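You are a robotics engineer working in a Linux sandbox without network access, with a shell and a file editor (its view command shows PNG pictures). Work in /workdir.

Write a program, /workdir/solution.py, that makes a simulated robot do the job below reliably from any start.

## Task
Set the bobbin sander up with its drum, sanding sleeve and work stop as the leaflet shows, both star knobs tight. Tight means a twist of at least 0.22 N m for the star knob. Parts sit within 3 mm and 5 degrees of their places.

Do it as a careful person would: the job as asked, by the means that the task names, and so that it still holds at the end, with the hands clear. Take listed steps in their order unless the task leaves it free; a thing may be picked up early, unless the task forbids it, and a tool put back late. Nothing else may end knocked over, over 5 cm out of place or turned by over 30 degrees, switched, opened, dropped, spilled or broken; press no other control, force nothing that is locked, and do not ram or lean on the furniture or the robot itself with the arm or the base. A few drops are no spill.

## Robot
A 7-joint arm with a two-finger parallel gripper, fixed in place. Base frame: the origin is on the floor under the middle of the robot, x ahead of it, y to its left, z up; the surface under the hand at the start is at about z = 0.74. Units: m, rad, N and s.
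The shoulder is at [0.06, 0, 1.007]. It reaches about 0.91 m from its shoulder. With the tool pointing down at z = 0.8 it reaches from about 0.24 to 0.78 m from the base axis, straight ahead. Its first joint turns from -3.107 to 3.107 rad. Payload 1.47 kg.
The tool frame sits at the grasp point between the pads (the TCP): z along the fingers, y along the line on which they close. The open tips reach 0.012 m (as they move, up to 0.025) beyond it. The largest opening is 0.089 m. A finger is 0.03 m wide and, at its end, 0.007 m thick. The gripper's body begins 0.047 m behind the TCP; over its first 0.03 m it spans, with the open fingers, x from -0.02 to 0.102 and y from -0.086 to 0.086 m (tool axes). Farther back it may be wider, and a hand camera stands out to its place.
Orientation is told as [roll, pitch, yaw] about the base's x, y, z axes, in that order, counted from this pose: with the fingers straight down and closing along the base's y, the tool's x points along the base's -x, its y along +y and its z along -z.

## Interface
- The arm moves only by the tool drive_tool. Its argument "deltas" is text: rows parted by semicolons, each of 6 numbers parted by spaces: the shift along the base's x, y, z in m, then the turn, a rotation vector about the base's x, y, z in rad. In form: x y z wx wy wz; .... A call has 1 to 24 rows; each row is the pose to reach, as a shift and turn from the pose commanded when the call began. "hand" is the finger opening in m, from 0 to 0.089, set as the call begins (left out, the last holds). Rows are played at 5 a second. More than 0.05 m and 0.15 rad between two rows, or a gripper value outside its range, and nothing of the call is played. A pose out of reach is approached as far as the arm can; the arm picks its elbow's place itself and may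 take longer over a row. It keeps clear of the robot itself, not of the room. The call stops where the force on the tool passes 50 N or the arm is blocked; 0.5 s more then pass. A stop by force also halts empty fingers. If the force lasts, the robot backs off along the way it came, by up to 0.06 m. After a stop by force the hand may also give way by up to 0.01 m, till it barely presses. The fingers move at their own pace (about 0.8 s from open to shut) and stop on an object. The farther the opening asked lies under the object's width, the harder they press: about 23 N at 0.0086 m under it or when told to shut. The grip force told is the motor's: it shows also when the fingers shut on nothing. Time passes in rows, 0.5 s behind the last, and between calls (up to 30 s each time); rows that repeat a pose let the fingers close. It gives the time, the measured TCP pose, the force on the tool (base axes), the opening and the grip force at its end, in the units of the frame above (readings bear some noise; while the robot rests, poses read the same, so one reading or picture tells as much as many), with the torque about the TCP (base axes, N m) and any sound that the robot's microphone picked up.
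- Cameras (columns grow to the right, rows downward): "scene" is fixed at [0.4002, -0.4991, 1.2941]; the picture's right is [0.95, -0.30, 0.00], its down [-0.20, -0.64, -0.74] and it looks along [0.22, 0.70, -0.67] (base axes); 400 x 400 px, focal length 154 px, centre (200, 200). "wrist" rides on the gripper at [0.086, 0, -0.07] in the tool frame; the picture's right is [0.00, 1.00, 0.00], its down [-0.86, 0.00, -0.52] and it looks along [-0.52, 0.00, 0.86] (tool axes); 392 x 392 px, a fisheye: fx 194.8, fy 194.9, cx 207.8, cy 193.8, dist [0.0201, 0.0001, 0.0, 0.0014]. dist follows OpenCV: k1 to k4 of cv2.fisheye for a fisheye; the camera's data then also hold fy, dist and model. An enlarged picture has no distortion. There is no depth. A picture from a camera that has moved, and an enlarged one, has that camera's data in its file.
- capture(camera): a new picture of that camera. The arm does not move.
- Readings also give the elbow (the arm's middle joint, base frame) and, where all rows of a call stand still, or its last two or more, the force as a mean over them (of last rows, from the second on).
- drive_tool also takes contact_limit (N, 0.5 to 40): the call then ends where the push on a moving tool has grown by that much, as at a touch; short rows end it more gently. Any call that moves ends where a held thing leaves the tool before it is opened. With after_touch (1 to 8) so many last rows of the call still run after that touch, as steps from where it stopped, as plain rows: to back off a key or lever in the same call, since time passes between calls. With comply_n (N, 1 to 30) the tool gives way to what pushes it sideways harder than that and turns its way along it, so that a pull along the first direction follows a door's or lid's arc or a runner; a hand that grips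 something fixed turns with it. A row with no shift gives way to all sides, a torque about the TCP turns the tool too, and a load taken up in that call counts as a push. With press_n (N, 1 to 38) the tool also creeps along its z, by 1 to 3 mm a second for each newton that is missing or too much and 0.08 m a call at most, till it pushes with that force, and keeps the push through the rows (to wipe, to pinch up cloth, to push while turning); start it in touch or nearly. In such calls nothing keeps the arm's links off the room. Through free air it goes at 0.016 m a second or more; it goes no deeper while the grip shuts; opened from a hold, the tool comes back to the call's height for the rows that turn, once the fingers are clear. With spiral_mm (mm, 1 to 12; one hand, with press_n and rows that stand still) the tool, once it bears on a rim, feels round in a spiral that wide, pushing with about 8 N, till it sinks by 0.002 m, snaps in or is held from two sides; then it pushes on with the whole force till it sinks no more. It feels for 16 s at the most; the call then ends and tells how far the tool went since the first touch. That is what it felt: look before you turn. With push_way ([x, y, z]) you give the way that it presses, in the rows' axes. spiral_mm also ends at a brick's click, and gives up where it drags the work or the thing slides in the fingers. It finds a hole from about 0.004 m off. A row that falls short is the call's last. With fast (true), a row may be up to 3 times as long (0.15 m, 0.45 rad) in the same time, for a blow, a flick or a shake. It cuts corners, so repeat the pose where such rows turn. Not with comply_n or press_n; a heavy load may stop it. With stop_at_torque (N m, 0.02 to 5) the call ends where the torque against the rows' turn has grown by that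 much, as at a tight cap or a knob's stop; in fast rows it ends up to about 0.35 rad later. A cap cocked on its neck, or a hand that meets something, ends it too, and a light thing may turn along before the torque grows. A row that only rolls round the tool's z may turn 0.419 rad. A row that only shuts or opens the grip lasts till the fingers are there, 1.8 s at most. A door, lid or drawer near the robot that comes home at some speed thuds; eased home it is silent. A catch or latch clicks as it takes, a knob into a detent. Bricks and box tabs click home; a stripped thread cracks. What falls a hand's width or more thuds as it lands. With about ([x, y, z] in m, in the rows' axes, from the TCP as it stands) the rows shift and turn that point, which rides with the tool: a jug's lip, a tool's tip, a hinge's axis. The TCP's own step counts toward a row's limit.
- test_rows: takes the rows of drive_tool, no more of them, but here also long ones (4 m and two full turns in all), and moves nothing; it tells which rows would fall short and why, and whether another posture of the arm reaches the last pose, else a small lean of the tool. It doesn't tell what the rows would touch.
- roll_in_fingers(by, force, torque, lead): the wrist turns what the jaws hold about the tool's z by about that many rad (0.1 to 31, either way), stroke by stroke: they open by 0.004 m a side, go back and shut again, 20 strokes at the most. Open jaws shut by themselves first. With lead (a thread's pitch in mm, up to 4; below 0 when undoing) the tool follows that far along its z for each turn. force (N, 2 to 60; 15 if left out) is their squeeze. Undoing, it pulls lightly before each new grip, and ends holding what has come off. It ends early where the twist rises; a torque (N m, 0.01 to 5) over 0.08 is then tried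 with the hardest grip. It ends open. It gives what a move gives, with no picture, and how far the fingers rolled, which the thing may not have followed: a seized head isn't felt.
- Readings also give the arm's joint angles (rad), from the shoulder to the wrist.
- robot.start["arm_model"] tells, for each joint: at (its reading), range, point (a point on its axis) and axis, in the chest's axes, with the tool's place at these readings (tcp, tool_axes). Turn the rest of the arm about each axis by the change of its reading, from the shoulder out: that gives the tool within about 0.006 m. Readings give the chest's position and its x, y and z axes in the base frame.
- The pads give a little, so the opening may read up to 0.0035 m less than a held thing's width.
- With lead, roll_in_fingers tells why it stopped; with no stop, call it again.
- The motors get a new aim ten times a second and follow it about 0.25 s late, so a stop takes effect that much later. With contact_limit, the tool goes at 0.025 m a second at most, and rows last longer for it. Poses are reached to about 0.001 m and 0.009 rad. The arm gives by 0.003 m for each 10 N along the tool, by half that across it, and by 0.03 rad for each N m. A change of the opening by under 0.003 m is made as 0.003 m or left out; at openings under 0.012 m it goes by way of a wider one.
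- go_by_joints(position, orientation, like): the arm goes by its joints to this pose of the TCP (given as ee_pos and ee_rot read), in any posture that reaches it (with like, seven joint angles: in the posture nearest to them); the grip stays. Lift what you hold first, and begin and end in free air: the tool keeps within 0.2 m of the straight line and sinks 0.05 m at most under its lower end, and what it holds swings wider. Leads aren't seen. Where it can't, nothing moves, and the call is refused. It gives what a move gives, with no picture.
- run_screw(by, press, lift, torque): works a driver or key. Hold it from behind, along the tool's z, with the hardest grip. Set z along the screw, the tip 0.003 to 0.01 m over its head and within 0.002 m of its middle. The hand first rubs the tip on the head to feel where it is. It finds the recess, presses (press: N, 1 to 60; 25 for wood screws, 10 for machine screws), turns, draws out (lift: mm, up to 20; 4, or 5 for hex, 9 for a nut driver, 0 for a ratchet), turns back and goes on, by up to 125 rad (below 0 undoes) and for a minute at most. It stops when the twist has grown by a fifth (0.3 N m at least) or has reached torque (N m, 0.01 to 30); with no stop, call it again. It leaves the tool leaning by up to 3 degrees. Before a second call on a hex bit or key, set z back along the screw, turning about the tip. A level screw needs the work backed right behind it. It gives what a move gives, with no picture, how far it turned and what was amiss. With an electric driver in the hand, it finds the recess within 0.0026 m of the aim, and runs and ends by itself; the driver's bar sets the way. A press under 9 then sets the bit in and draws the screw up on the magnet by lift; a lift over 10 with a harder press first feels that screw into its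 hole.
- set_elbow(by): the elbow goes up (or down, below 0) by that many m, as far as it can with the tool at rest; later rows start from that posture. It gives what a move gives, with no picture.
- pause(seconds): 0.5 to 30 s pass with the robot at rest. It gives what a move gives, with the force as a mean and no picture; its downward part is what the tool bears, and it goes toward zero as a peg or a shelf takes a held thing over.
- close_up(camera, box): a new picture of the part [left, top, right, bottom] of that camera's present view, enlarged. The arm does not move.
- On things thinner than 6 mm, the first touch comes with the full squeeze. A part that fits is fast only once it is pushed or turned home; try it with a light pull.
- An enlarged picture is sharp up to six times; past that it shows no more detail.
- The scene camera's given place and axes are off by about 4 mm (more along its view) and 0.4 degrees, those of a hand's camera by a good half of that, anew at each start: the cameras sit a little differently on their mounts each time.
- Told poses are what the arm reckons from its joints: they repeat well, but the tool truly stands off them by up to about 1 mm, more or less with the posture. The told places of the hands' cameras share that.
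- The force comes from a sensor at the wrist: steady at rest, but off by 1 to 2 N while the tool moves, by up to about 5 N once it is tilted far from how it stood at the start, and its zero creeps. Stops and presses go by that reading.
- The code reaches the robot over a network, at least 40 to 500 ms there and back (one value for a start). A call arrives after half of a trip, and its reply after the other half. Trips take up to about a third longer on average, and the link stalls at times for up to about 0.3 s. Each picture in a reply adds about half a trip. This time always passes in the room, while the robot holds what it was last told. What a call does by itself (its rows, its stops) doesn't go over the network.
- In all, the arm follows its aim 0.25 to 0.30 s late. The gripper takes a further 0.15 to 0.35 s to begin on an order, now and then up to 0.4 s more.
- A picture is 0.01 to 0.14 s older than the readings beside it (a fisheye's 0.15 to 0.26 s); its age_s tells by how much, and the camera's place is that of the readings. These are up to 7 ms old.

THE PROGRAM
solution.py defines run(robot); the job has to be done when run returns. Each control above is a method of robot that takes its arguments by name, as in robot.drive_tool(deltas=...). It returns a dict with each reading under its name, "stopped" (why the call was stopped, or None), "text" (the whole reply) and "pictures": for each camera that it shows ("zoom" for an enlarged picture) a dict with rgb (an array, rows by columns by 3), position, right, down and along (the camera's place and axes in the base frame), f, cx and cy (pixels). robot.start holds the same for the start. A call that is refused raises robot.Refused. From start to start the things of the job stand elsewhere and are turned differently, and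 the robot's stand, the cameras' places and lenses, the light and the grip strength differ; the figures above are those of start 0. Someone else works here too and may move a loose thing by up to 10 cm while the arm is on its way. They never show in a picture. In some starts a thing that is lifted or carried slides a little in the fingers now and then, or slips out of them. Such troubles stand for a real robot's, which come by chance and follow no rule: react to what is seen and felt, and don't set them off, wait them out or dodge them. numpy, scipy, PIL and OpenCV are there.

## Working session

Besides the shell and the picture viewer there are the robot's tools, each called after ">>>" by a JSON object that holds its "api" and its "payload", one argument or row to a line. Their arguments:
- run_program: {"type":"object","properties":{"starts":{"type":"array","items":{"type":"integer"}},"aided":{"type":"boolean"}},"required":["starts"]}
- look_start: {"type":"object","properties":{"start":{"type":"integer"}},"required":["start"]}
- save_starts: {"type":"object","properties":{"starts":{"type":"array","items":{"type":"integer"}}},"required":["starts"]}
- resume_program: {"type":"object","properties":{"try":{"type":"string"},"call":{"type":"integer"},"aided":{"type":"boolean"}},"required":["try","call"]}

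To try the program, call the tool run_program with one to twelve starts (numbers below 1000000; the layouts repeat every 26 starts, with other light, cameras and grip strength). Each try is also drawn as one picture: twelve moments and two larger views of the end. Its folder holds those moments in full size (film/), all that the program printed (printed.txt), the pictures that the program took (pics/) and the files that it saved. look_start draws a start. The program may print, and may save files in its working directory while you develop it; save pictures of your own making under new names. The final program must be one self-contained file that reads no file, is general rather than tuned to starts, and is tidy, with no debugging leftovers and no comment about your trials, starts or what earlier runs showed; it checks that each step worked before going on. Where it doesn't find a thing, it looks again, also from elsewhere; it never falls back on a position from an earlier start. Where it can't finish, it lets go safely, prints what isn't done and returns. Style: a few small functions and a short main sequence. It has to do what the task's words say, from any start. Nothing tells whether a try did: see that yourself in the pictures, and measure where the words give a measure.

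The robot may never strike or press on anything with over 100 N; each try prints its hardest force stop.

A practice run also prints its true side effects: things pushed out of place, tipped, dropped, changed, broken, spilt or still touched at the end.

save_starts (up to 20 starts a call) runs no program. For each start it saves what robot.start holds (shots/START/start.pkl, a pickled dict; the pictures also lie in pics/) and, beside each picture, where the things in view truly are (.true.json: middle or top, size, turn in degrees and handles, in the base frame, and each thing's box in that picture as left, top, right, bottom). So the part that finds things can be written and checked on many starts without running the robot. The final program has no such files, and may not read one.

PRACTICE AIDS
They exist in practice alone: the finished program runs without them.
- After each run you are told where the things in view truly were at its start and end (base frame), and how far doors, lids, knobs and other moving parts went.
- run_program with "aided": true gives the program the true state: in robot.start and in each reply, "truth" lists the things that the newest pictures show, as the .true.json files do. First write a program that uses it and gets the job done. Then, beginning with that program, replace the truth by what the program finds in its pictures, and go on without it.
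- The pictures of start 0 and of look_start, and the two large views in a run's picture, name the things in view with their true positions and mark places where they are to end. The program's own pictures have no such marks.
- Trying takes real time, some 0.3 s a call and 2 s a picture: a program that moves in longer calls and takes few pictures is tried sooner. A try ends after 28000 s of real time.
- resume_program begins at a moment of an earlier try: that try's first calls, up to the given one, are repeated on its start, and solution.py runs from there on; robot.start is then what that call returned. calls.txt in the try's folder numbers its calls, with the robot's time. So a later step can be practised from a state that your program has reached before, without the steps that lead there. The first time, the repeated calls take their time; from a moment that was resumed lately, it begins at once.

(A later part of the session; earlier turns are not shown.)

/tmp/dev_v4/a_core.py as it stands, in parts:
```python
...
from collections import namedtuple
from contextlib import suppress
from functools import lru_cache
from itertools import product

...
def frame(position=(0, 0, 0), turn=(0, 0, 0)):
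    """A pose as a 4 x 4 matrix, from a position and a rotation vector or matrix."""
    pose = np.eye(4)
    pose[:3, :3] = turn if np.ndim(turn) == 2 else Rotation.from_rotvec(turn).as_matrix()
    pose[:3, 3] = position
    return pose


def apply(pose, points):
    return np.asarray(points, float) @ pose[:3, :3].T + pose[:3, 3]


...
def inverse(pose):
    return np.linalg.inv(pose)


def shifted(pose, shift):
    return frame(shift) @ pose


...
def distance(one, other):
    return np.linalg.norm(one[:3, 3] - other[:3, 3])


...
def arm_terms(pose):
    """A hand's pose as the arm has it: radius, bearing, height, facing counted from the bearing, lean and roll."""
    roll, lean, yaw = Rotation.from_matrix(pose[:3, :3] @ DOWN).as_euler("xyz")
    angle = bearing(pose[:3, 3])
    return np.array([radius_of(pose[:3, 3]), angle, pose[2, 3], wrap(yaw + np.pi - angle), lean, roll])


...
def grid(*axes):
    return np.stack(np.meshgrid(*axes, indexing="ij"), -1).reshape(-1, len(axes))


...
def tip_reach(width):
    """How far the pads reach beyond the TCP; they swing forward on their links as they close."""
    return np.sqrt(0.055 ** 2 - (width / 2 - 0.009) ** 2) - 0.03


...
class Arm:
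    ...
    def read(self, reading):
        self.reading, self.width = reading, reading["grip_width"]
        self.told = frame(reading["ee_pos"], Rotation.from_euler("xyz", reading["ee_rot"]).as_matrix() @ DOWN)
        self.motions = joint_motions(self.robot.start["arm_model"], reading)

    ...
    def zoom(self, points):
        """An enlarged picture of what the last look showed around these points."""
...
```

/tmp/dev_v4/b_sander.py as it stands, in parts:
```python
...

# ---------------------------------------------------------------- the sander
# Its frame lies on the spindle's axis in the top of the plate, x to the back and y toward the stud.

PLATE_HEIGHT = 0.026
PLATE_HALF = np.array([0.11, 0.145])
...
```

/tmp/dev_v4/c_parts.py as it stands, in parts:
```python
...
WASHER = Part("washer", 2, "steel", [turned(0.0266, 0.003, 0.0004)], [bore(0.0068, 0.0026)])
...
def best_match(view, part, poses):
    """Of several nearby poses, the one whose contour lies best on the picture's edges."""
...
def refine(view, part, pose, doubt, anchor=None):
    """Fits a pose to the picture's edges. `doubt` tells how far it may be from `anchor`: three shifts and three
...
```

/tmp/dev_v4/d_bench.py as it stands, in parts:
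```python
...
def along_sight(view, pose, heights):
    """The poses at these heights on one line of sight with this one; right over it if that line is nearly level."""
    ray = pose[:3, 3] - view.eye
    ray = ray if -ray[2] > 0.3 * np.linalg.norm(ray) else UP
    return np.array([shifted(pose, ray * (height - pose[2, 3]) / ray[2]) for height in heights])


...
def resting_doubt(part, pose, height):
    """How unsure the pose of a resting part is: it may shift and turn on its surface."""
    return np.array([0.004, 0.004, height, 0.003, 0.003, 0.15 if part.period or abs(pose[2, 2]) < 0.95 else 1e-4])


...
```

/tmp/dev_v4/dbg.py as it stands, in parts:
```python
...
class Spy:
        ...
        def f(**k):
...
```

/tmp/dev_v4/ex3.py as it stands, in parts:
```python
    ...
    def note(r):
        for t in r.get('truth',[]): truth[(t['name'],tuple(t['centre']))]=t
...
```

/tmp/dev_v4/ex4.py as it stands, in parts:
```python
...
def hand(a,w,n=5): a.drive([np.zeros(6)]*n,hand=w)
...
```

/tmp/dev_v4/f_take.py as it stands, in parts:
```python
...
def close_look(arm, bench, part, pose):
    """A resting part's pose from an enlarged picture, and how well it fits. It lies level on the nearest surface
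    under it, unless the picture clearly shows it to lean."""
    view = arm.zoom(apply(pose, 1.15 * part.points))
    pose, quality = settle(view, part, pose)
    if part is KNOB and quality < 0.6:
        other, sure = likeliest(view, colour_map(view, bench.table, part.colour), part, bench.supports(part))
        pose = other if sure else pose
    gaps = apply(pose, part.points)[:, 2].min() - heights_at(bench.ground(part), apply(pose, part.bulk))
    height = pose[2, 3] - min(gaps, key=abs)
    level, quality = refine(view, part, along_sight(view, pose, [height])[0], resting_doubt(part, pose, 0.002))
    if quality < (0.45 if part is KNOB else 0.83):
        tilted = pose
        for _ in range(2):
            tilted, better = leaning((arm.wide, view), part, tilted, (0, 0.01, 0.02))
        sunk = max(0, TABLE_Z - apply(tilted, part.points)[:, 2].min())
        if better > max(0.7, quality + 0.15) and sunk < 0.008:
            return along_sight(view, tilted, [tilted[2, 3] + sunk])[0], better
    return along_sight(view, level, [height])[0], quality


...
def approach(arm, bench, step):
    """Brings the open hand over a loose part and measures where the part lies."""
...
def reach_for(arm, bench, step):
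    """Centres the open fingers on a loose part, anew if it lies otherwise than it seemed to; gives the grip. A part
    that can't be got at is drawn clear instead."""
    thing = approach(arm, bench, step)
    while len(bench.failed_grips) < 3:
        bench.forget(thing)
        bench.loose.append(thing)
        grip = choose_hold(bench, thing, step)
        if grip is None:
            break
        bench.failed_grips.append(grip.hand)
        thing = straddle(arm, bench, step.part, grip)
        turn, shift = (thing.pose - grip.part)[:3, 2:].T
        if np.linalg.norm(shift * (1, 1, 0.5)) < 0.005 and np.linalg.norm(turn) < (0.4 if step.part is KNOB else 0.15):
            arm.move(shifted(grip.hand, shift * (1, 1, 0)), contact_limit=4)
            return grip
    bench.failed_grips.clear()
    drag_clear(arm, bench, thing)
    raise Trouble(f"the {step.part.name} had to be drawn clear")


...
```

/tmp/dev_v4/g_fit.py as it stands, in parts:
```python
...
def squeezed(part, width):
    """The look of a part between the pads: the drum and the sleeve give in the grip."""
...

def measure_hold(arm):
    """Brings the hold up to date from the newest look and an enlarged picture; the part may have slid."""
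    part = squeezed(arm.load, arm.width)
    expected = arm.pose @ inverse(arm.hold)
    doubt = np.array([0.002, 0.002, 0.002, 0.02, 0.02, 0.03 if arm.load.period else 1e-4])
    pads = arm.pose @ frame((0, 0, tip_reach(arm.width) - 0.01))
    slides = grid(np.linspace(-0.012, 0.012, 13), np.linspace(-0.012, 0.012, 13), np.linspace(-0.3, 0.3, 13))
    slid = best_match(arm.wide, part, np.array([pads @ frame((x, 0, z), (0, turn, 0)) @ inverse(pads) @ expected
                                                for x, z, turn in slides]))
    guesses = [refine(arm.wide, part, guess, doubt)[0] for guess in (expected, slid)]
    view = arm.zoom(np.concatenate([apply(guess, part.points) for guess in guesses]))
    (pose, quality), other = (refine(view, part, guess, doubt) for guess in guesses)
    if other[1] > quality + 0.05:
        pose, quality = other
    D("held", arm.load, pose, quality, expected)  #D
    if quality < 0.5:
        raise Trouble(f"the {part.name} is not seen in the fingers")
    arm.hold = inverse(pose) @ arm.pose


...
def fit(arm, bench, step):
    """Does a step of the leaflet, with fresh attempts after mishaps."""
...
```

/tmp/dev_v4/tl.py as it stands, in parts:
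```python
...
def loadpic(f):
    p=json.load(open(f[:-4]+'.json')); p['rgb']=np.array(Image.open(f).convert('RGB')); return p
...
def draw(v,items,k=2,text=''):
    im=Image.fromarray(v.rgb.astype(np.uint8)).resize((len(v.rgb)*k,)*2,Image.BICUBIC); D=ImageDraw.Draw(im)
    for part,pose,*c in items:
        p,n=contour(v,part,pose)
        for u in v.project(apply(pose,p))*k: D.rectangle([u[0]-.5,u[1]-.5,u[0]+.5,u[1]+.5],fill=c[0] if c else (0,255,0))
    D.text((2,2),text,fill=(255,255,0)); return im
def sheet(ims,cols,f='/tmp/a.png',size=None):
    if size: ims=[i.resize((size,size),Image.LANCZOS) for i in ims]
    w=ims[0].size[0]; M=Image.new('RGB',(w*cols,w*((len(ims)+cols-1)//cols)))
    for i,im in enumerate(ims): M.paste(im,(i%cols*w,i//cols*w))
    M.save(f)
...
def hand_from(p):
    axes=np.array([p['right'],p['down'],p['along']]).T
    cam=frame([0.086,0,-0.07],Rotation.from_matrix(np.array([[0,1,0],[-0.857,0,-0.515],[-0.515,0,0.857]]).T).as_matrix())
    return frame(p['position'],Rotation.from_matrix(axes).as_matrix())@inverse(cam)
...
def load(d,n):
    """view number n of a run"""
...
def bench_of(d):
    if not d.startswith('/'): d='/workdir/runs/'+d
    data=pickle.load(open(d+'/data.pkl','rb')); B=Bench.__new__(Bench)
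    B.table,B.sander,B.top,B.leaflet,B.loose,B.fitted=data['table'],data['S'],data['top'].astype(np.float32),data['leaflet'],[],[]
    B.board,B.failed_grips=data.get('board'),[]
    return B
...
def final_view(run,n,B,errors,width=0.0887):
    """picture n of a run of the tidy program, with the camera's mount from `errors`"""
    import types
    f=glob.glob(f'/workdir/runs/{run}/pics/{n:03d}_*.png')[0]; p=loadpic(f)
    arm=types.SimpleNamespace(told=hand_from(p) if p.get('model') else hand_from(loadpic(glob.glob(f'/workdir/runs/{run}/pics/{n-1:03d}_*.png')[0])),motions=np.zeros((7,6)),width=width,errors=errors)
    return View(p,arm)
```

View /tmp/a.png

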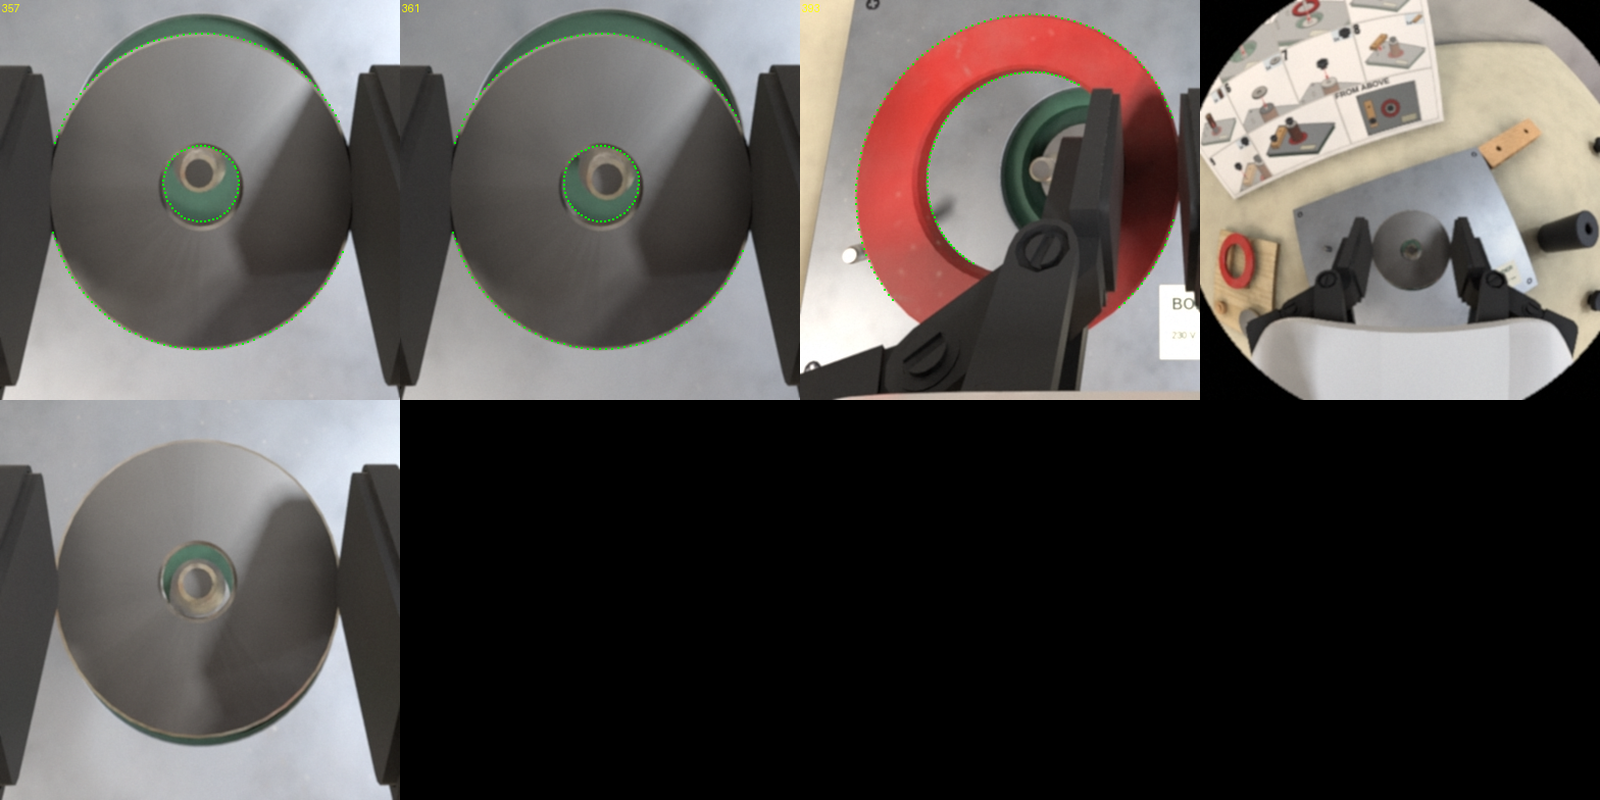

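```bash
cd /workdir; cat > /tmp/v3.py <<'E'
exec(open('/workdir/dev/tl.py').read())
np.set_printoptions(precision=4,suppress=True)
B=bench_of('065_start56'); err=pickle.load(open('/workdir/runs/065_start56/data.pkl','rb'))['errors'].copy(); err[:7]=0
w=final_view('064_start56',73,B,err,0.0525); z=final_view('064_start56',74,B,err,0.0525)
zz=load('065_start56',357); q=pickle.load(open('/workdir/runs/065_start56/note357_held.pkl','rb'))
hold=inverse(q['pose'])@zz.hand; print('usual, in tool axes',inverse(hold)[:3,3]*1000, 'tip',tip_reach(0.0525))
part=WASHER; expected=w.hand@inverse(hold)
doubt = np.array([0.002, 0.002, 0.002, 0.02, 0.02, 1e-4])
pads = w.hand @ frame((0, 0, tip_reach(0.0525) - 0.01))
slides = grid(np.linspace(-0.012, 0.012, 13), np.linspace(-0.012, 0.012, 13), np.linspace(-0.3, 0.3, 13))
slid = best_match(w, part, np.array([pads @ frame((x, 0, z_), (0, turn, 0)) @ inverse(pads) @ expected for x, z_, turn in slides]))
ims=[]
for g in (expected,slid):
    g1,q1=refine(w,part,g,doubt); p,q2=refine(z,part,g1,doubt)
    print((inverse(w.hand)@g)[:3,3]*1000,(inverse(w.hand)@g1)[:3,3]*1000,round(q1,2),(inverse(w.hand)@p)[:3,3]*1000,round(q2,2),np.degrees(p[:2,2]))
    ims.append(draw(z,[(part,p)],k=1))
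best=max((refine(z,part,shifted(expected,w.hand[:3,:3]@(x,0,z_)),doubt*3) for x in np.arange(-0.012,0.013,0.003) for z_ in np.arange(0,0.02,0.003)),key=lambda f:f[1])
print('best',(inverse(w.hand)@best[0])[:3,3]*1000,best[1],np.degrees(best[0][:2,2])); ims.append(draw(z,[(part,best[0])],k=1))
sheet(ims,3,size=500)
E
python3 /tmp/v3.py; sed -n 60,85p runs/064_start56/calls.txt | cut -c1-160
```

```text
usual, in tool axes [-8.9896  0.9786 16.9008] tip 0.02222487434163916
[-8.9896  0.9786 16.9008] [-11.1462   1.4616  20.0523] 0.67 [-12.1585   1.1948  20.7874] 0.46 [-7.8976  2.85  ]
[-13.2121   0.9786  22.4456] [-12.8837   1.1004  22.2284] 0.75 [-12.5654   1.0877  21.3951] 0.48 [-5.0164  1.8257]
best [-14.6744   0.8047  24.42  ] 0.7410702705383301 [-7.6171 -0.6806]
60 121.1 s close_up
61 137.1 s drive_tool
62 137.6 s drive_tool
63 138.9 s drive_tool
64 141.7 s drive_tool
65 145.9 s go_by_joints
66 150.4 s drive_tool
67 151.5 s pause
68 151.6 s capture
69 151.8 s close_up
70 153.6 s close_up
71 157.7 s drive_tool
72 158.8 s pause
73 159.0 s capture
74 159.2 s close_up
75 166.2 s drive_tool
76 168.1 s drive_tool
77 169.2 s pause
78 169.3 s capture
79 170.6 s close_up
80 176.0 s drive_tool
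81 178.3 s drive_tool
82 182.7 s drive_tool
83 183.8 s pause
84 183.9 s capture
85 184.1 s close_up
```

View /tmp/a.png

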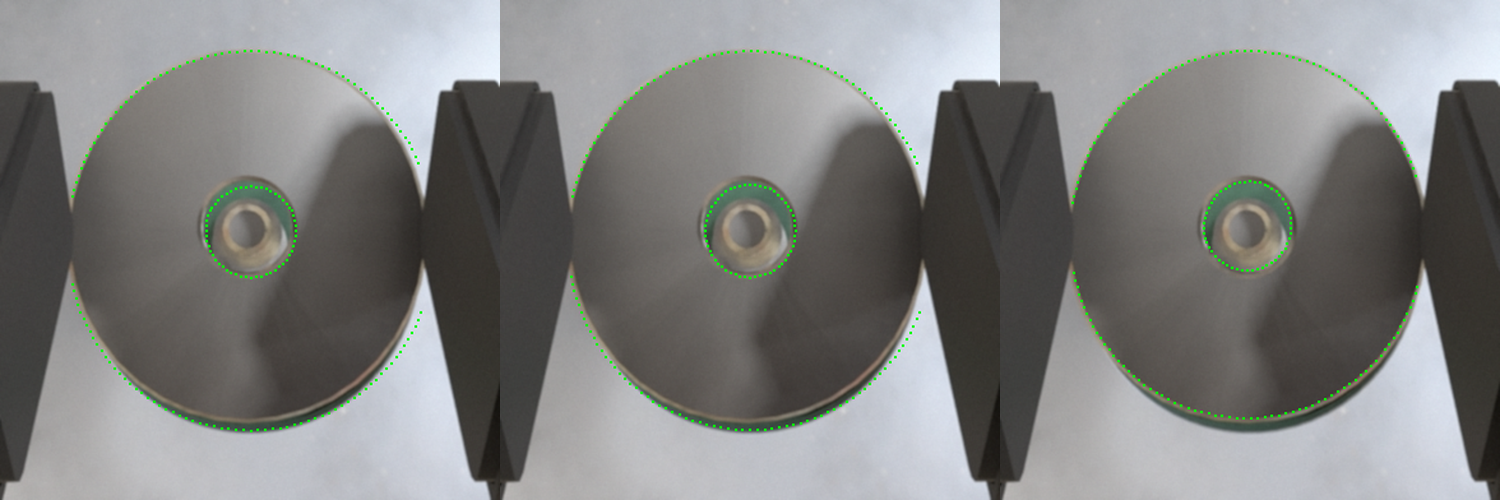

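```bash
cd /workdir; python3 - <<'E'
import re
def sub(f,a,b):
    s=open(f).read(); assert s.count(a)==1,(f,a,s.count(a)); open(f,'w').write(s.replace(a,b))
sub('dev/a_core.py','from contextlib import suppress\n','from contextlib import suppress\nfrom copy import copy\n')
sub('dev/b_sander.py','''

# ---------------------------------------------------------------- the sander
''','''

def unshaded(view):
    """A view of the tints alone, made stronger; shadows vanish from it."""
    tints, soft = copy(view), cv2.GaussianBlur(view.rgb, (0, 0), 1.0) + 10
    tints.rgb = 128 + 512 * (soft / soft.mean(2, keepdims=True) - 1)
    return tints


# ---------------------------------------------------------------- the sander
''')
sub('dev/f_take.py','''    level, quality = refine(view, part, along_sight(view, pose, [height])[0], resting_doubt(part, pose, 0.002))
''','''    resting, doubt = along_sight(view, pose, [height])[0], resting_doubt(part, pose, 0.002)
    views = (view, unshaded(view)) if part is WASHER else (view,)
    level, quality = max((refine(one, part, resting, doubt) for one in views), key=lambda fit: fit[1])
''')
sub('dev/f_take.py','''    thing = approach(arm, bench, step)
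    while len''','''    thing = approach(arm, bench, step)
    bench.failed_grips = [hand for hand in bench.failed_grips if distance(hand, thing.pose) < 0.07]
    while len''')
s=open('dev/g_fit.py').read()
a=s.index('def measure_hold'); b=s.index('    D("held"')
s=s[:a]+'''def slid(view, part, pose, span):
    """The pose that suits a picture best, of those that a part reaches by sliding this far between the pads."""
    pads = view.hand @ frame((0, 0, tip_reach(view.width) - 0.01))
    slides = grid(*[np.linspace(-span, span, 13)] * 3) * (1, 1, 25)
    return best_match(view, part, np.array([pads @ frame((x, 0, z), (0, turn, 0)) @ inverse(pads) @ pose
                                            for x, z, turn in slides]))


def measure_hold(arm):
    """Brings the hold up to date from the newest look and an enlarged picture; the part may have slid."""
    part = squeezed(arm.load, arm.width)
    expected = arm.pose @ inverse(arm.hold)
    doubt = np.array([0.002, 0.002, 0.002, 0.02, 0.02, 0.03 if arm.load.period else 1e-4])
    guesses = [refine(arm.wide, part, guess, doubt)[0] for guess in (expected, slid(arm.wide, part, expected, 0.012))]
    view = arm.zoom(np.concatenate([apply(guess, part.points) for guess in guesses]))
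    (pose, quality), other = (refine(view, part, guess, doubt) for guess in guesses)
    if other[1] > quality + 0.05:
        pose, quality = other
    if quality < 0.6:
        other = refine(view, part, slid(view, part, pose, 0.005), doubt)
        pose, quality = max((pose, quality), other, key=lambda fit: fit[1])
'''+s[b:]
open('dev/g_fit.py','w').write(s)
E
cat > /tmp/v4.py <<'E'
exec(open('/workdir/dev/tl.py').read())
import types
np.set_printoptions(precision=2,suppress=True)
B=bench_of('065_start56'); err=pickle.load(open('/workdir/runs/065_start56/data.pkl','rb'))['errors'].copy(); err[:7]=0
w=final_view('064_start56',73,B,err,0.0525); z=final_view('064_start56',74,B,err,0.0525)
zz=load('065_start56',357); q=pickle.load(open('/workdir/runs/065_start56/note357_held.pkl','rb'))
def D(tag,part,pose,quality,*a,**k): print(tag,(inverse(w.hand)@pose)[:3,3]*1000,quality,np.degrees(pose[:2,2]))
arm=types.SimpleNamespace(load=WASHER,width=0.0525,pose=w.hand,hold=inverse(q['pose'])@zz.hand,wide=w,zoom=lambda p:z)
measure_hold(arm)
# how often is a held part's quality under 0.6 in stored runs
qs=[]
for f in glob.glob('/workdir/runs/0[456]*/note*held.pkl'):
    n=pickle.load(open(f,'rb')); qs.append(n['quality'])
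    if n['quality']<0.6: print(f.split('runs/')[1],n['part'],round(n['quality'],2),n['true'] and np.round((n['pose'][:3,3]-n['true']['centre'])*1000,1),n['true'] and n['true']['tilt'])
print(len(qs),np.percentile(qs,[0,1,5,50]))
E
python3 /tmp/v4.py | cut -c1-150 | tail -50
```

```text
held [-12.41   1.09  21.46] 0.5114007592201233 [-1.25  0.46]
061_start41/note285_held.pkl rubber drum 0.56 [ 1.1  0.  -0.9] 0
060_start28/note348_held.pkl rubber drum 0.58 [-0.7  1.7 -2.4] 0
060_start28/note352_held.pkl rubber drum 0.6 [-0.9  1.3 -2.3] 0
062_start43/note717_held.pkl washer 0.57 [ 0.4  0.1 -2.9] 18
057_start20/note191_held.pkl sanding sleeve 0.41 [7.4 2.6 8.1] 0
882 [0.41 0.65 0.73 0.9 ]
```

```bash
cd /workdir; cp /tmp/dev_v4/g_fit.py dev/g_fit.py; python3 - <<'E'
def sub(f,a,b):
    s=open(f).read(); assert s.count(a)==1,(f,a,s.count(a)); open(f,'w').write(s.replace(a,b))
sub('dev/g_fit.py','''        pose, quality = other
    D("held"''','''        pose, quality = other
    if quality < 0.6:
        guesses = along_sight(view, pose, pose[2, 3] + np.linspace(-0.008, 0.008, 5))
        pose, quality = max((refine(view, part, guess, doubt) for guess in guesses), key=lambda fit: fit[1])
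    D("held"''')
E
cat >> /tmp/v4.py <<'E'
for d,n in (('061_start41',285),('060_start28',348),('060_start28',352),('062_start43',717),('057_start20',191)):
    q=pickle.load(open(f'/workdir/runs/{d}/note{n:03d}_held.pkl','rb')); z=load(d,n); w=load(d,n-1); t=q['true']
    def D(tag,part,pose,quality,*a,**k): print(d,n,np.round((pose[:3,3]-t['centre'])*1000,1),round(quality,2),np.degrees(pose[:2,2]),'was',np.round((q['pose'][:3,3]-t['centre'])*1000,1),round(q['quality'],2),np.degrees(q['pose'][:2,2]),t['tilt'])
    arm=types.SimpleNamespace(load=PARTS[q['part']],width=w.width,pose=w.hand,hold=inverse(q['pose'])@w.hand,wide=w,zoom=lambda p:z)
    try: measure_hold(arm)
    except Trouble as e: print(e)
E
python3 /tmp/v4.py | cut -c1-170 | tail -50
```

```text
held [-14.06   0.89  23.54] 0.6568679213523865 [-7.42  2.91]
061_start41/note285_held.pkl rubber drum 0.56 [ 1.1  0.  -0.9] 0
060_start28/note348_held.pkl rubber drum 0.58 [-0.7  1.7 -2.4] 0
060_start28/note352_held.pkl rubber drum 0.6 [-0.9  1.3 -2.3] 0
062_start43/note717_held.pkl washer 0.57 [ 0.4  0.1 -2.9] 18
057_start20/note191_held.pkl sanding sleeve 0.41 [7.4 2.6 8.1] 0
882 [0.41 0.65 0.73 0.9 ]
061_start41 285 [ 1.   0.2 -1.1] 0.6 [-0.06 -0.8 ] was [ 1.1  0.  -0.9] 0.56 [-0.18 -0.6 ] 0
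060_start28 348 [-0.7  1.7 -2.5] 0.62 [ 0.28 -0.36] was [-0.7  1.7 -2.4] 0.58 [ 0.27 -0.37] 0
060_start28 352 [-0.8  1.3 -2.8] 0.63 [0.13 0.28] was [-0.9  1.3 -2.3] 0.6 [0.08 0.11] 0
062_start43 717 [ 0.4  0.2 -2.5] 0.63 [1.07 2.32] was [ 0.4  0.1 -2.9] 0.57 [0.5  0.55] 18
057_start20 191 [0.8 0.3 1.7] 0.73 [0.38 0.25] was [7.4 2.6 8.1] 0.41 [7.36 2.47] 0
```

```bash
cd /workdir; cat > /tmp/v5.py <<'E'
# level fit in plain and unshaded views, on all stored close looks of washers
exec(open('/workdir/dev/tl.py').read())
import collections
rows=collections.defaultdict(list)
for f in sorted(glob.glob('/workdir/runs/0[456]*/note*.pkl')):
    if not re.search(r'_(close|between|unseen|guess|fall)\.pkl',f): continue
    q=pickle.load(open(f,'rb'))
    if q['part']!='washer' or not q['true']: continue
    d=os.path.dirname(f); n=int(re.findall(r'note(\d+)',f)[0])
    try: z=load(d,n)
    except Exception as e: continue
    if z.dist is not None: continue
    t=q['true']; g=frame(q['pose'][:3,3]); off=np.linalg.norm((g[:3,3]-t['centre'])[:2])
    kind='none' if off>0.02 else 'lean' if t['tilt']>8 else 'near' if off>0.005 or abs(g[2,3]-t['centre'][2])>0.004 else 'table' if t['centre'][2]<0.746 else 'board' if t['centre'][2]<0.767 else 'plate'
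    doubt=resting_doubt(WASHER,g,0.002)
    a=refine(z,WASHER,g,doubt); b=refine(unshaded(z),WASHER,g,doubt)
    pa,pb=(along_sight(z,x[0],[g[2,3]])[0] for x in (a,b))
    rows[kind].append((a[1],b[1],distance(pa,pb)*1000,t['tilt'],d.split('/')[-1],n))
for k,v in rows.items():
    A=np.array([x[:4] for x in v]); print(k,len(v),'plain',np.percentile(A[:,0],[0,10,50,90,100]).round(2),'unsh',np.percentile(A[:,1],[0,10,50,90,100]).round(2),'chosen',(A[:,1]>A[:,0]).sum(),'diff mm',np.percentile(A[A[:,1]>A[:,0],2],[50,90,100]).round(2) if (A[:,1]>A[:,0]).any() else '')
for k in('none','lean','near'):
    print(k,[(round(x[0],2),round(x[1],2),x[3],x[4],x[5]) for x in sorted(rows[k],key=lambda x:-x[1])[:8]])
E
python3 /tmp/v5.py
```

```text
board 232 plain [0.66 0.74 0.86 0.93 0.96] unsh [0.52 0.65 0.86 0.98 1.  ] chosen 121 diff mm [0.27 0.39 0.57]
lean 78 plain [0.07 0.3  0.44 0.74 0.9 ] unsh [0.03 0.19 0.39 0.54 0.85] chosen 18 diff mm [0.53 0.82 1.68]
near 24 plain [0.02 0.03 0.37 0.51 0.68] unsh [0.02 0.03 0.16 0.69 0.85] chosen 7 diff mm [0.81 1.02 1.08]
table 67 plain [0.32 0.48 0.76 0.85 0.95] unsh [0.38 0.7  0.82 0.89 0.91] chosen 43 diff mm [0.42 0.88 1.97]
plate 37 plain [0.57 0.68 0.76 0.85 0.93] unsh [0.26 0.41 0.52 0.63 0.65] chosen 0 diff mm 
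none 303 plain [0.   0.11 0.23 0.41 0.65] unsh [0.   0.08 0.17 0.27 0.8 ] chosen 21 diff mm [0.76 1.35 2.06]
none [(0.65, 0.8, 0, '061_start44', 158), (0.65, 0.73, 0, '062_start44', 154), (0.55, 0.31, 32, '061_start50', 614), (0.6, 0.31, 32, '061_start50', 487), (0.6, 0.3, 32, '061_start50', 359), (0.57, 0.3, 32, '061_start50', 912), (0.31, 0.3, 19, '062_start43', 544), (0.57, 0.3, 32, '061_start50', 1040)]
lean [(0.54, 0.85, 20, '047_start36', 359), (0.79, 0.84, 9, '054_start20', 100), (0.89, 0.78, 17, '060_start36', 154), (0.58, 0.66, 20, '054_start21', 377), (0.77, 0.65, 9, '054_start20', 110), (0.48, 0.61, 20, '054_start21', 416), (0.57, 0.6, 16, '060_start37', 262), (0.76, 0.57, 18, '060_start36', 122)]
near [(0.53, 0.85, 0, '062_start49', 70), (0.53, 0.84, 0, '062_start3', 311), (0.49, 0.71, 0, '061_start49', 72), (0.46, 0.64, 0, '061_start51', 328), (0.45, 0.63, 0, '061_start51', 345), (0.68, 0.62, 0, '061_start46', 251), (0.36, 0.31, 0, '062_start3', 317), (0.41, 0.25, 0, '047_start36', 386)]
```

```bash
cd /workdir; cat > /tmp/v6.py <<'E'
exec(open('/workdir/dev/tl.py').read())
ims=[]
for d,n in (('061_start44',158),('062_start44',154),('047_start36',359),('054_start21',377)):
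    f=glob.glob(f'/workdir/runs/{d}/note{n:03d}_*')[0]; q=pickle.load(open(f,'rb')); z=load(d,n); g=frame(q['pose'][:3,3])
    print(d,n,q['tag'],q['pose'][:3,3]*1000,round(q['quality'],2),np.degrees(q['pose'][:2,2]),q['true']['centre'],q['true']['tilt'])
    u=unshaded(z); b=refine(u,WASHER,g,resting_doubt(WASHER,g,0.002)); u.rgb=np.clip(u.rgb,0,255)
    ims+= [draw(z,[(WASHER,q['pose'])],k=1,text=f'{d} {n}'),draw(u,[(WASHER,b[0])],k=1)]
sheet(ims,4,size=400)
E
python3 /tmp/v6.py
```

```text
061_start44 158 guess [ 454.6  -151.54  743.  ] 0.65 [ 0. -0.] [0.605, 0.06, 0.753] 0
062_start44 154 guess [ 454.72 -140.41  751.77] 0.88 [-16.48 -10.57] [0.605, 0.06, 0.753] 0
047_start36 359 close [ 35.28 619.75 753.06] 0.75 [-12.47  -1.83] [0.035, 0.619, 0.752] 20
054_start21 377 close [587.35 299.02 743.  ] 0.57 [-0.    0.01] [0.588, 0.299, 0.752] 20
```

View /tmp/a.png

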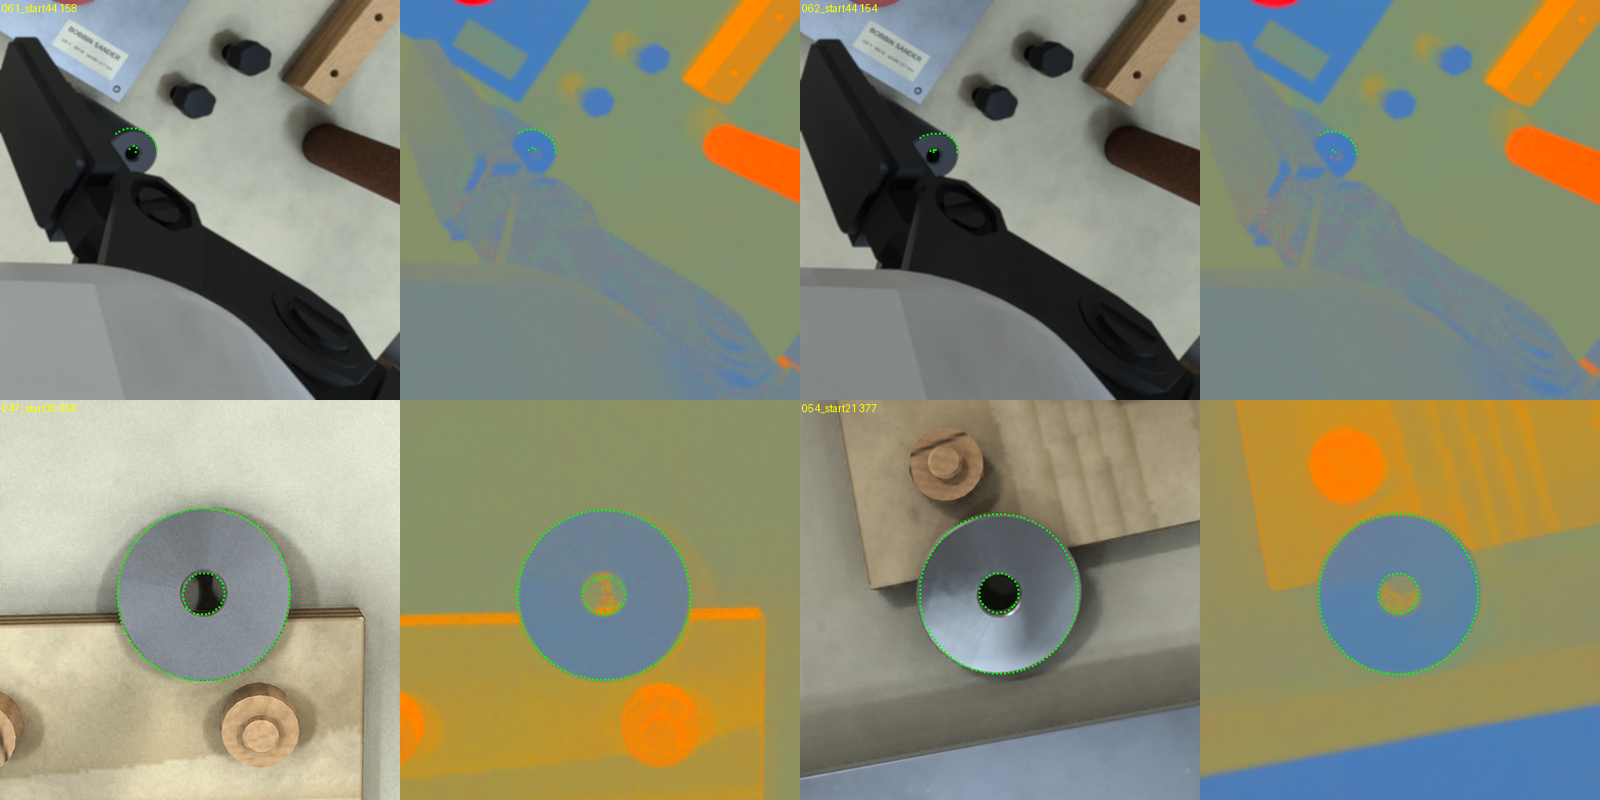

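```bash
cd /workdir; python3 - <<'E'
def sub(f,a,b):
    s=open(f).read(); assert s.count(a)==1,(f,a,s.count(a)); open(f,'w').write(s.replace(a,b))
sub('dev/f_take.py','if part is WASHER else (view,)','if part is WASHER and np.ptp(gaps) < 0.001 else (view,)')
sub('dev/b_sander.py','128 + 512 *','128 + 640 *')
E
python3 /tmp/v5.py | cut -c1-400; timeout 520 python3 /tmp/cl.py /workdir/dev washer 3 '065_*' '06[12]_start49' '062_start3' '061_start51'
```

```text
board 232 plain [0.66 0.74 0.86 0.93 0.96] unsh [0.53 0.65 0.87 0.98 1.  ] chosen 122 diff mm [0.27 0.4  0.57]
lean 78 plain [0.07 0.3  0.44 0.74 0.9 ] unsh [0.04 0.23 0.41 0.58 0.88] chosen 25 diff mm [0.56 1.98 2.09]
near 24 plain [0.02 0.03 0.37 0.51 0.68] unsh [0.02 0.03 0.18 0.75 0.87] chosen 11 diff mm [0.84 1.07 2.29]
table 67 plain [0.32 0.48 0.76 0.85 0.95] unsh [0.44 0.72 0.84 0.9  0.91] chosen 45 diff mm [0.39 0.84 1.97]
plate 37 plain [0.57 0.68 0.76 0.85 0.93] unsh [0.37 0.52 0.61 0.74 0.79] chosen 1 diff mm [0.34 0.34 0.34]
none 303 plain [0.   0.11 0.23 0.41 0.65] unsh [0.   0.09 0.18 0.27 0.81] chosen 23 diff mm [1.03 1.94 4.19]
none [(0.65, 0.81, 0, '061_start44', 158), (0.65, 0.73, 0, '062_start44', 154), (0.55, 0.39, 32, '061_start50', 614), (0.57, 0.39, 32, '061_start50', 912), (0.59, 0.38, 32, '061_start50', 829), (0.57, 0.38, 32, '061_start50', 1040), (0.6, 0.38, 32, '061_start50', 487), (0.62, 0.38, 32, '061_start50', 999)]
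lean [(0.79, 0.88, 9, '054_start20', 100), (0.54, 0.86, 20, '047_start36', 359), (0.89, 0.78, 17, '060_start36', 154), (0.77, 0.67, 9, '054_start20', 110), (0.58, 0.66, 20, '054_start21', 377), (0.78, 0.66, 18, '060_start36', 120), (0.48, 0.61, 20, '054_start21', 416), (0.76, 0.6, 18, '060_start36', 122)]
near [(0.53, 0.87, 0, '062_start49', 70), (0.53, 0.82, 0, '062_start3', 311), (0.68, 0.78, 0, '061_start46', 251), (0.49, 0.7, 0, '061_start49', 72), (0.45, 0.67, 0, '061_start51', 345), (0.46, 0.61, 0, '061_start51', 328), (0.36, 0.36, 0, '062_start3', 317), (0.41, 0.28, 0, '047_start36', 386)]
[(('washer', 'ok'), 105)] 126
{'washer': array([0.53, 0.69, 0.71, 0.85])}
```

```bash
cd /workdir; cat runs/064_start67/printed.txt | head; ls runs/064_start67 runs/064_start67/pics | head -30 | tr '\n' ' '; grep -n go_by runs/064_start67/calls.txt | head -20; cat dev/ex17.py dev/params.txt; cat dev/ex14.py
```

```text
Trying again, as the arm stopped on its way: it fell short.
Trying again, as the arm stopped on its way: it fell short.
The sander is set up.
runs/064_start67: calls.txt film film.png pics printed.txt solution.py  runs/064_start67/pics: 000_scene.json 000_scene.png 000_wrist.json 000_wrist.png 003_wrist.json 003_wrist.png 008_wrist.json 008_wrist.png 013_wrist.json 013_wrist.png 018_wrist.json 018_wrist.png 023_wrist.json 023_wrist.png 028_wrist.json 028_wrist.png 033_wrist.json 033_wrist.png 038_wrist.json 038_wrist.png 043_wrist.json 1:1 3.5 s go_by_joints
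64:64 128.0 s go_by_joints
109:109 214.1 s go_by_joints
120:120 240.1 s go_by_joints


# ---------------------------------------------------------------- the job

def run(robot):
    robot = Spy(robot)  #D
    arm, remaining = Arm(robot), list(STEPS[:2])
    try:
        bench = survey(arm)
        keep(arm, bench)  #D
        while remaining:
            L("STEP", remaining[0].name)  #D
            fit(arm, bench, remaining[0])
            remaining.pop(0)
        print("The sander is set up.")
    except MISHAPS as trouble:
        print(f"Stopped, as {trouble}. Not done:", ", ".join(step.name for step in remaining))
    with suppress(Trouble):
        arm.move(within_reach(raised(arm.pose, max(0, 1.02 - arm.position[2]))))
SEED=11;CHANCE=0.7;WHICH=range(8)
# practice only: lets go of parts at a random point of their carry, to exercise the recovery
exec(open('/workdir/dev/params.txt').read(),globals())
_put_on=put_on; _dropped=set(); _rng=[None]
def put_on(arm,bench,step):
    choice = step.release(bench, step.room(bench, bench.loose + bench.fitted), arm.hold)
    if choice is not None and step.name not in _dropped:
        _dropped.add(step.name)
        if _rng[0].random()<CHANCE and STEPS.index(step) in WHICH:
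            goal=within_reach(raised(bench.sander @ choice[3] @ arm.hold, step.entry + CARRY_GAP))
            heights = widened(bench.relief(bench.loose + bench.fitted), 0.016) + CARRY_GAP
            points = np.r_[hand_points(arm.width), apply(inverse(arm.hold), arm.load.bulk)]
            poses=route(arm.pose, goal, points, heights, True) + [goal]
            run_=np.cumsum([distance(a,b) for a,b in zip([arm.pose]+poses,poses)])
            k=int(np.searchsorted(run_,_rng[0].random()*run_[-1]))
            arm.follow(poses[:k+1],contact_limit=10)
            L('    DROP',step.name,'at',(arm.pose@inverse(arm.hold))[:3,3],'of',k,len(poses))
            arm.falls.append((arm.load,(arm.pose@inverse(arm.hold))[:3,3]))
            arm.set_fingers(min(arm.width+0.008,OPEN))
            raise Trouble(f'the {step.name} was let go in practice')
    _put_on(arm,bench,step)
def run(robot):
    _rng[0]=np.random.default_rng(SEED+int(abs(robot.start['ee_pos'][0]*1e4+robot.start['ee_pos'][1]*1e7)))
    robot = Spy(robot)
    arm, remaining = Arm(robot), list(STEPS)
    try:
        bench = survey(arm)
        keep(arm, bench)
        while remaining:
            L("STEP", remaining[0].name)
            fit(arm, bench, remaining[0])
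            keep(arm, bench)
            remaining.pop(0)
        print("The sander is set up.")
    except MISHAPS as trouble:
        print(f"Stopped, as {trouble}. Not done:", ", ".join(step.name for step in remaining))
    with suppress(Trouble):
        arm.move(within_reach(raised(arm.pose, max(0, 1.02 - arm.position[2]))))
```

```bash
cd /workdir; sed -n 55,135p runs/064_start67/calls.txt | awk '{printf "%s:%s:%s  ", $1,$2,$4}'; echo; cat > /tmp/v7.py <<'E'
exec(open('/workdir/dev/tl.py').read())
fs=[f for f in sorted(glob.glob('/workdir/runs/064_start67/pics/*_wrist.png')) if 50<=int(os.path.basename(f)[:3])<=150]
ims=[]
for f in fs[:15]:
    p=loadpic(f); print(os.path.basename(f)[:3],arm_terms(hand_from(p)))
    im=Image.open(f).convert('RGB'); ImageDraw.Draw(im).text((2,2),os.path.basename(f)[:3],fill=(255,255,0)); ims.append(im)
sheet(ims,5,size=320)
E
python3 /tmp/v7.py
```

```text
55:105.2:drive_tool  56:106.3:pause  57:106.4:capture  58:106.8:close_up  59:109.5:drive_tool  60:113.3:drive_tool  61:115.8:drive_tool  62:117.1:drive_tool  63:120.7:drive_tool  64:128.0:go_by_joints  65:132.1:drive_tool  66:133.2:pause  67:134.3:pause  68:134.4:capture  69:134.6:close_up  70:139.3:drive_tool  71:140.4:pause  72:141.5:pause  73:141.6:capture  74:142.4:close_up  75:144.8:drive_tool  76:147.5:drive_tool  77:151.6:drive_tool  78:152.7:pause  79:153.8:pause  80:153.8:capture  81:154.0:close_up  82:154.9:drive_tool  83:157.4:drive_tool  84:158.6:drive_tool  85:177.1:drive_tool  86:177.9:drive_tool  87:179.1:pause  88:179.2:capture  89:179.7:close_up  90:180.8:drive_tool  91:181.9:pause  92:182.0:capture  93:182.5:close_up  94:187.2:drive_tool  95:188.3:pause  96:188.4:capture  97:188.9:close_up  98:190.2:drive_tool  99:192.4:drive_tool  100:194.1:drive_tool  101:198.2:drive_tool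  102:199.2:pause  103:200.3:pause  104:200.4:capture  105:200.6:close_up  106:205.8:drive_tool  107:211.1:drive_tool  108:212.3:drive_tool  109:214.1:go_by_joints  110:218.8:drive_tool  111:220.6:drive_tool  112:225.3:drive_tool  113:226.4:pause  114:227.5:pause  115:227.6:capture  116:227.8:close_up  117:232.8:drive_tool  118:237.5:drive_tool  119:238.8:drive_tool  120:240.1:go_by_joints  121:245.0:drive_tool  122:247.2:drive_tool  123:251.9:drive_tool  124:253.0:pause  125:253.3:capture  126:253.5:close_up  127:258.5:drive_tool  128:261.6:drive_tool  129:267.6:drive_tool  130:269.2:drive_tool  131:270.1:drive_tool  132:274.6:drive_tool  133:275.7:pause  134:276.8:pause  135:276.9:capture  
052 [0.6  1.34 0.88 0.23 0.7  0.  ]
060 [ 0.6   1.34  0.78  0.23  0.7  -0.01]
070 [ 0.67  0.94  0.91 -0.15  0.7  -0.  ]
084 [ 0.67  0.94  0.93 -0.   -0.01  0.  ]
090 [ 0.7   1.27  0.88 -0.04  0.79  0.  ]
098 [0.7  1.37 0.79 0.03 0.8  0.  ]
108 [ 0.67  1.    0.92 -0.21  0.8   0.  ]
112 [ 0.67  1.    0.91 -0.18  0.8   0.05]
117 [ 0.67  1.    0.81 -0.17  0.8   0.05]
126 [0.67 0.94 0.93 0.   0.   0.  ]
139 [ 0.67  0.94  0.93  0.    0.   -0.  ]
```

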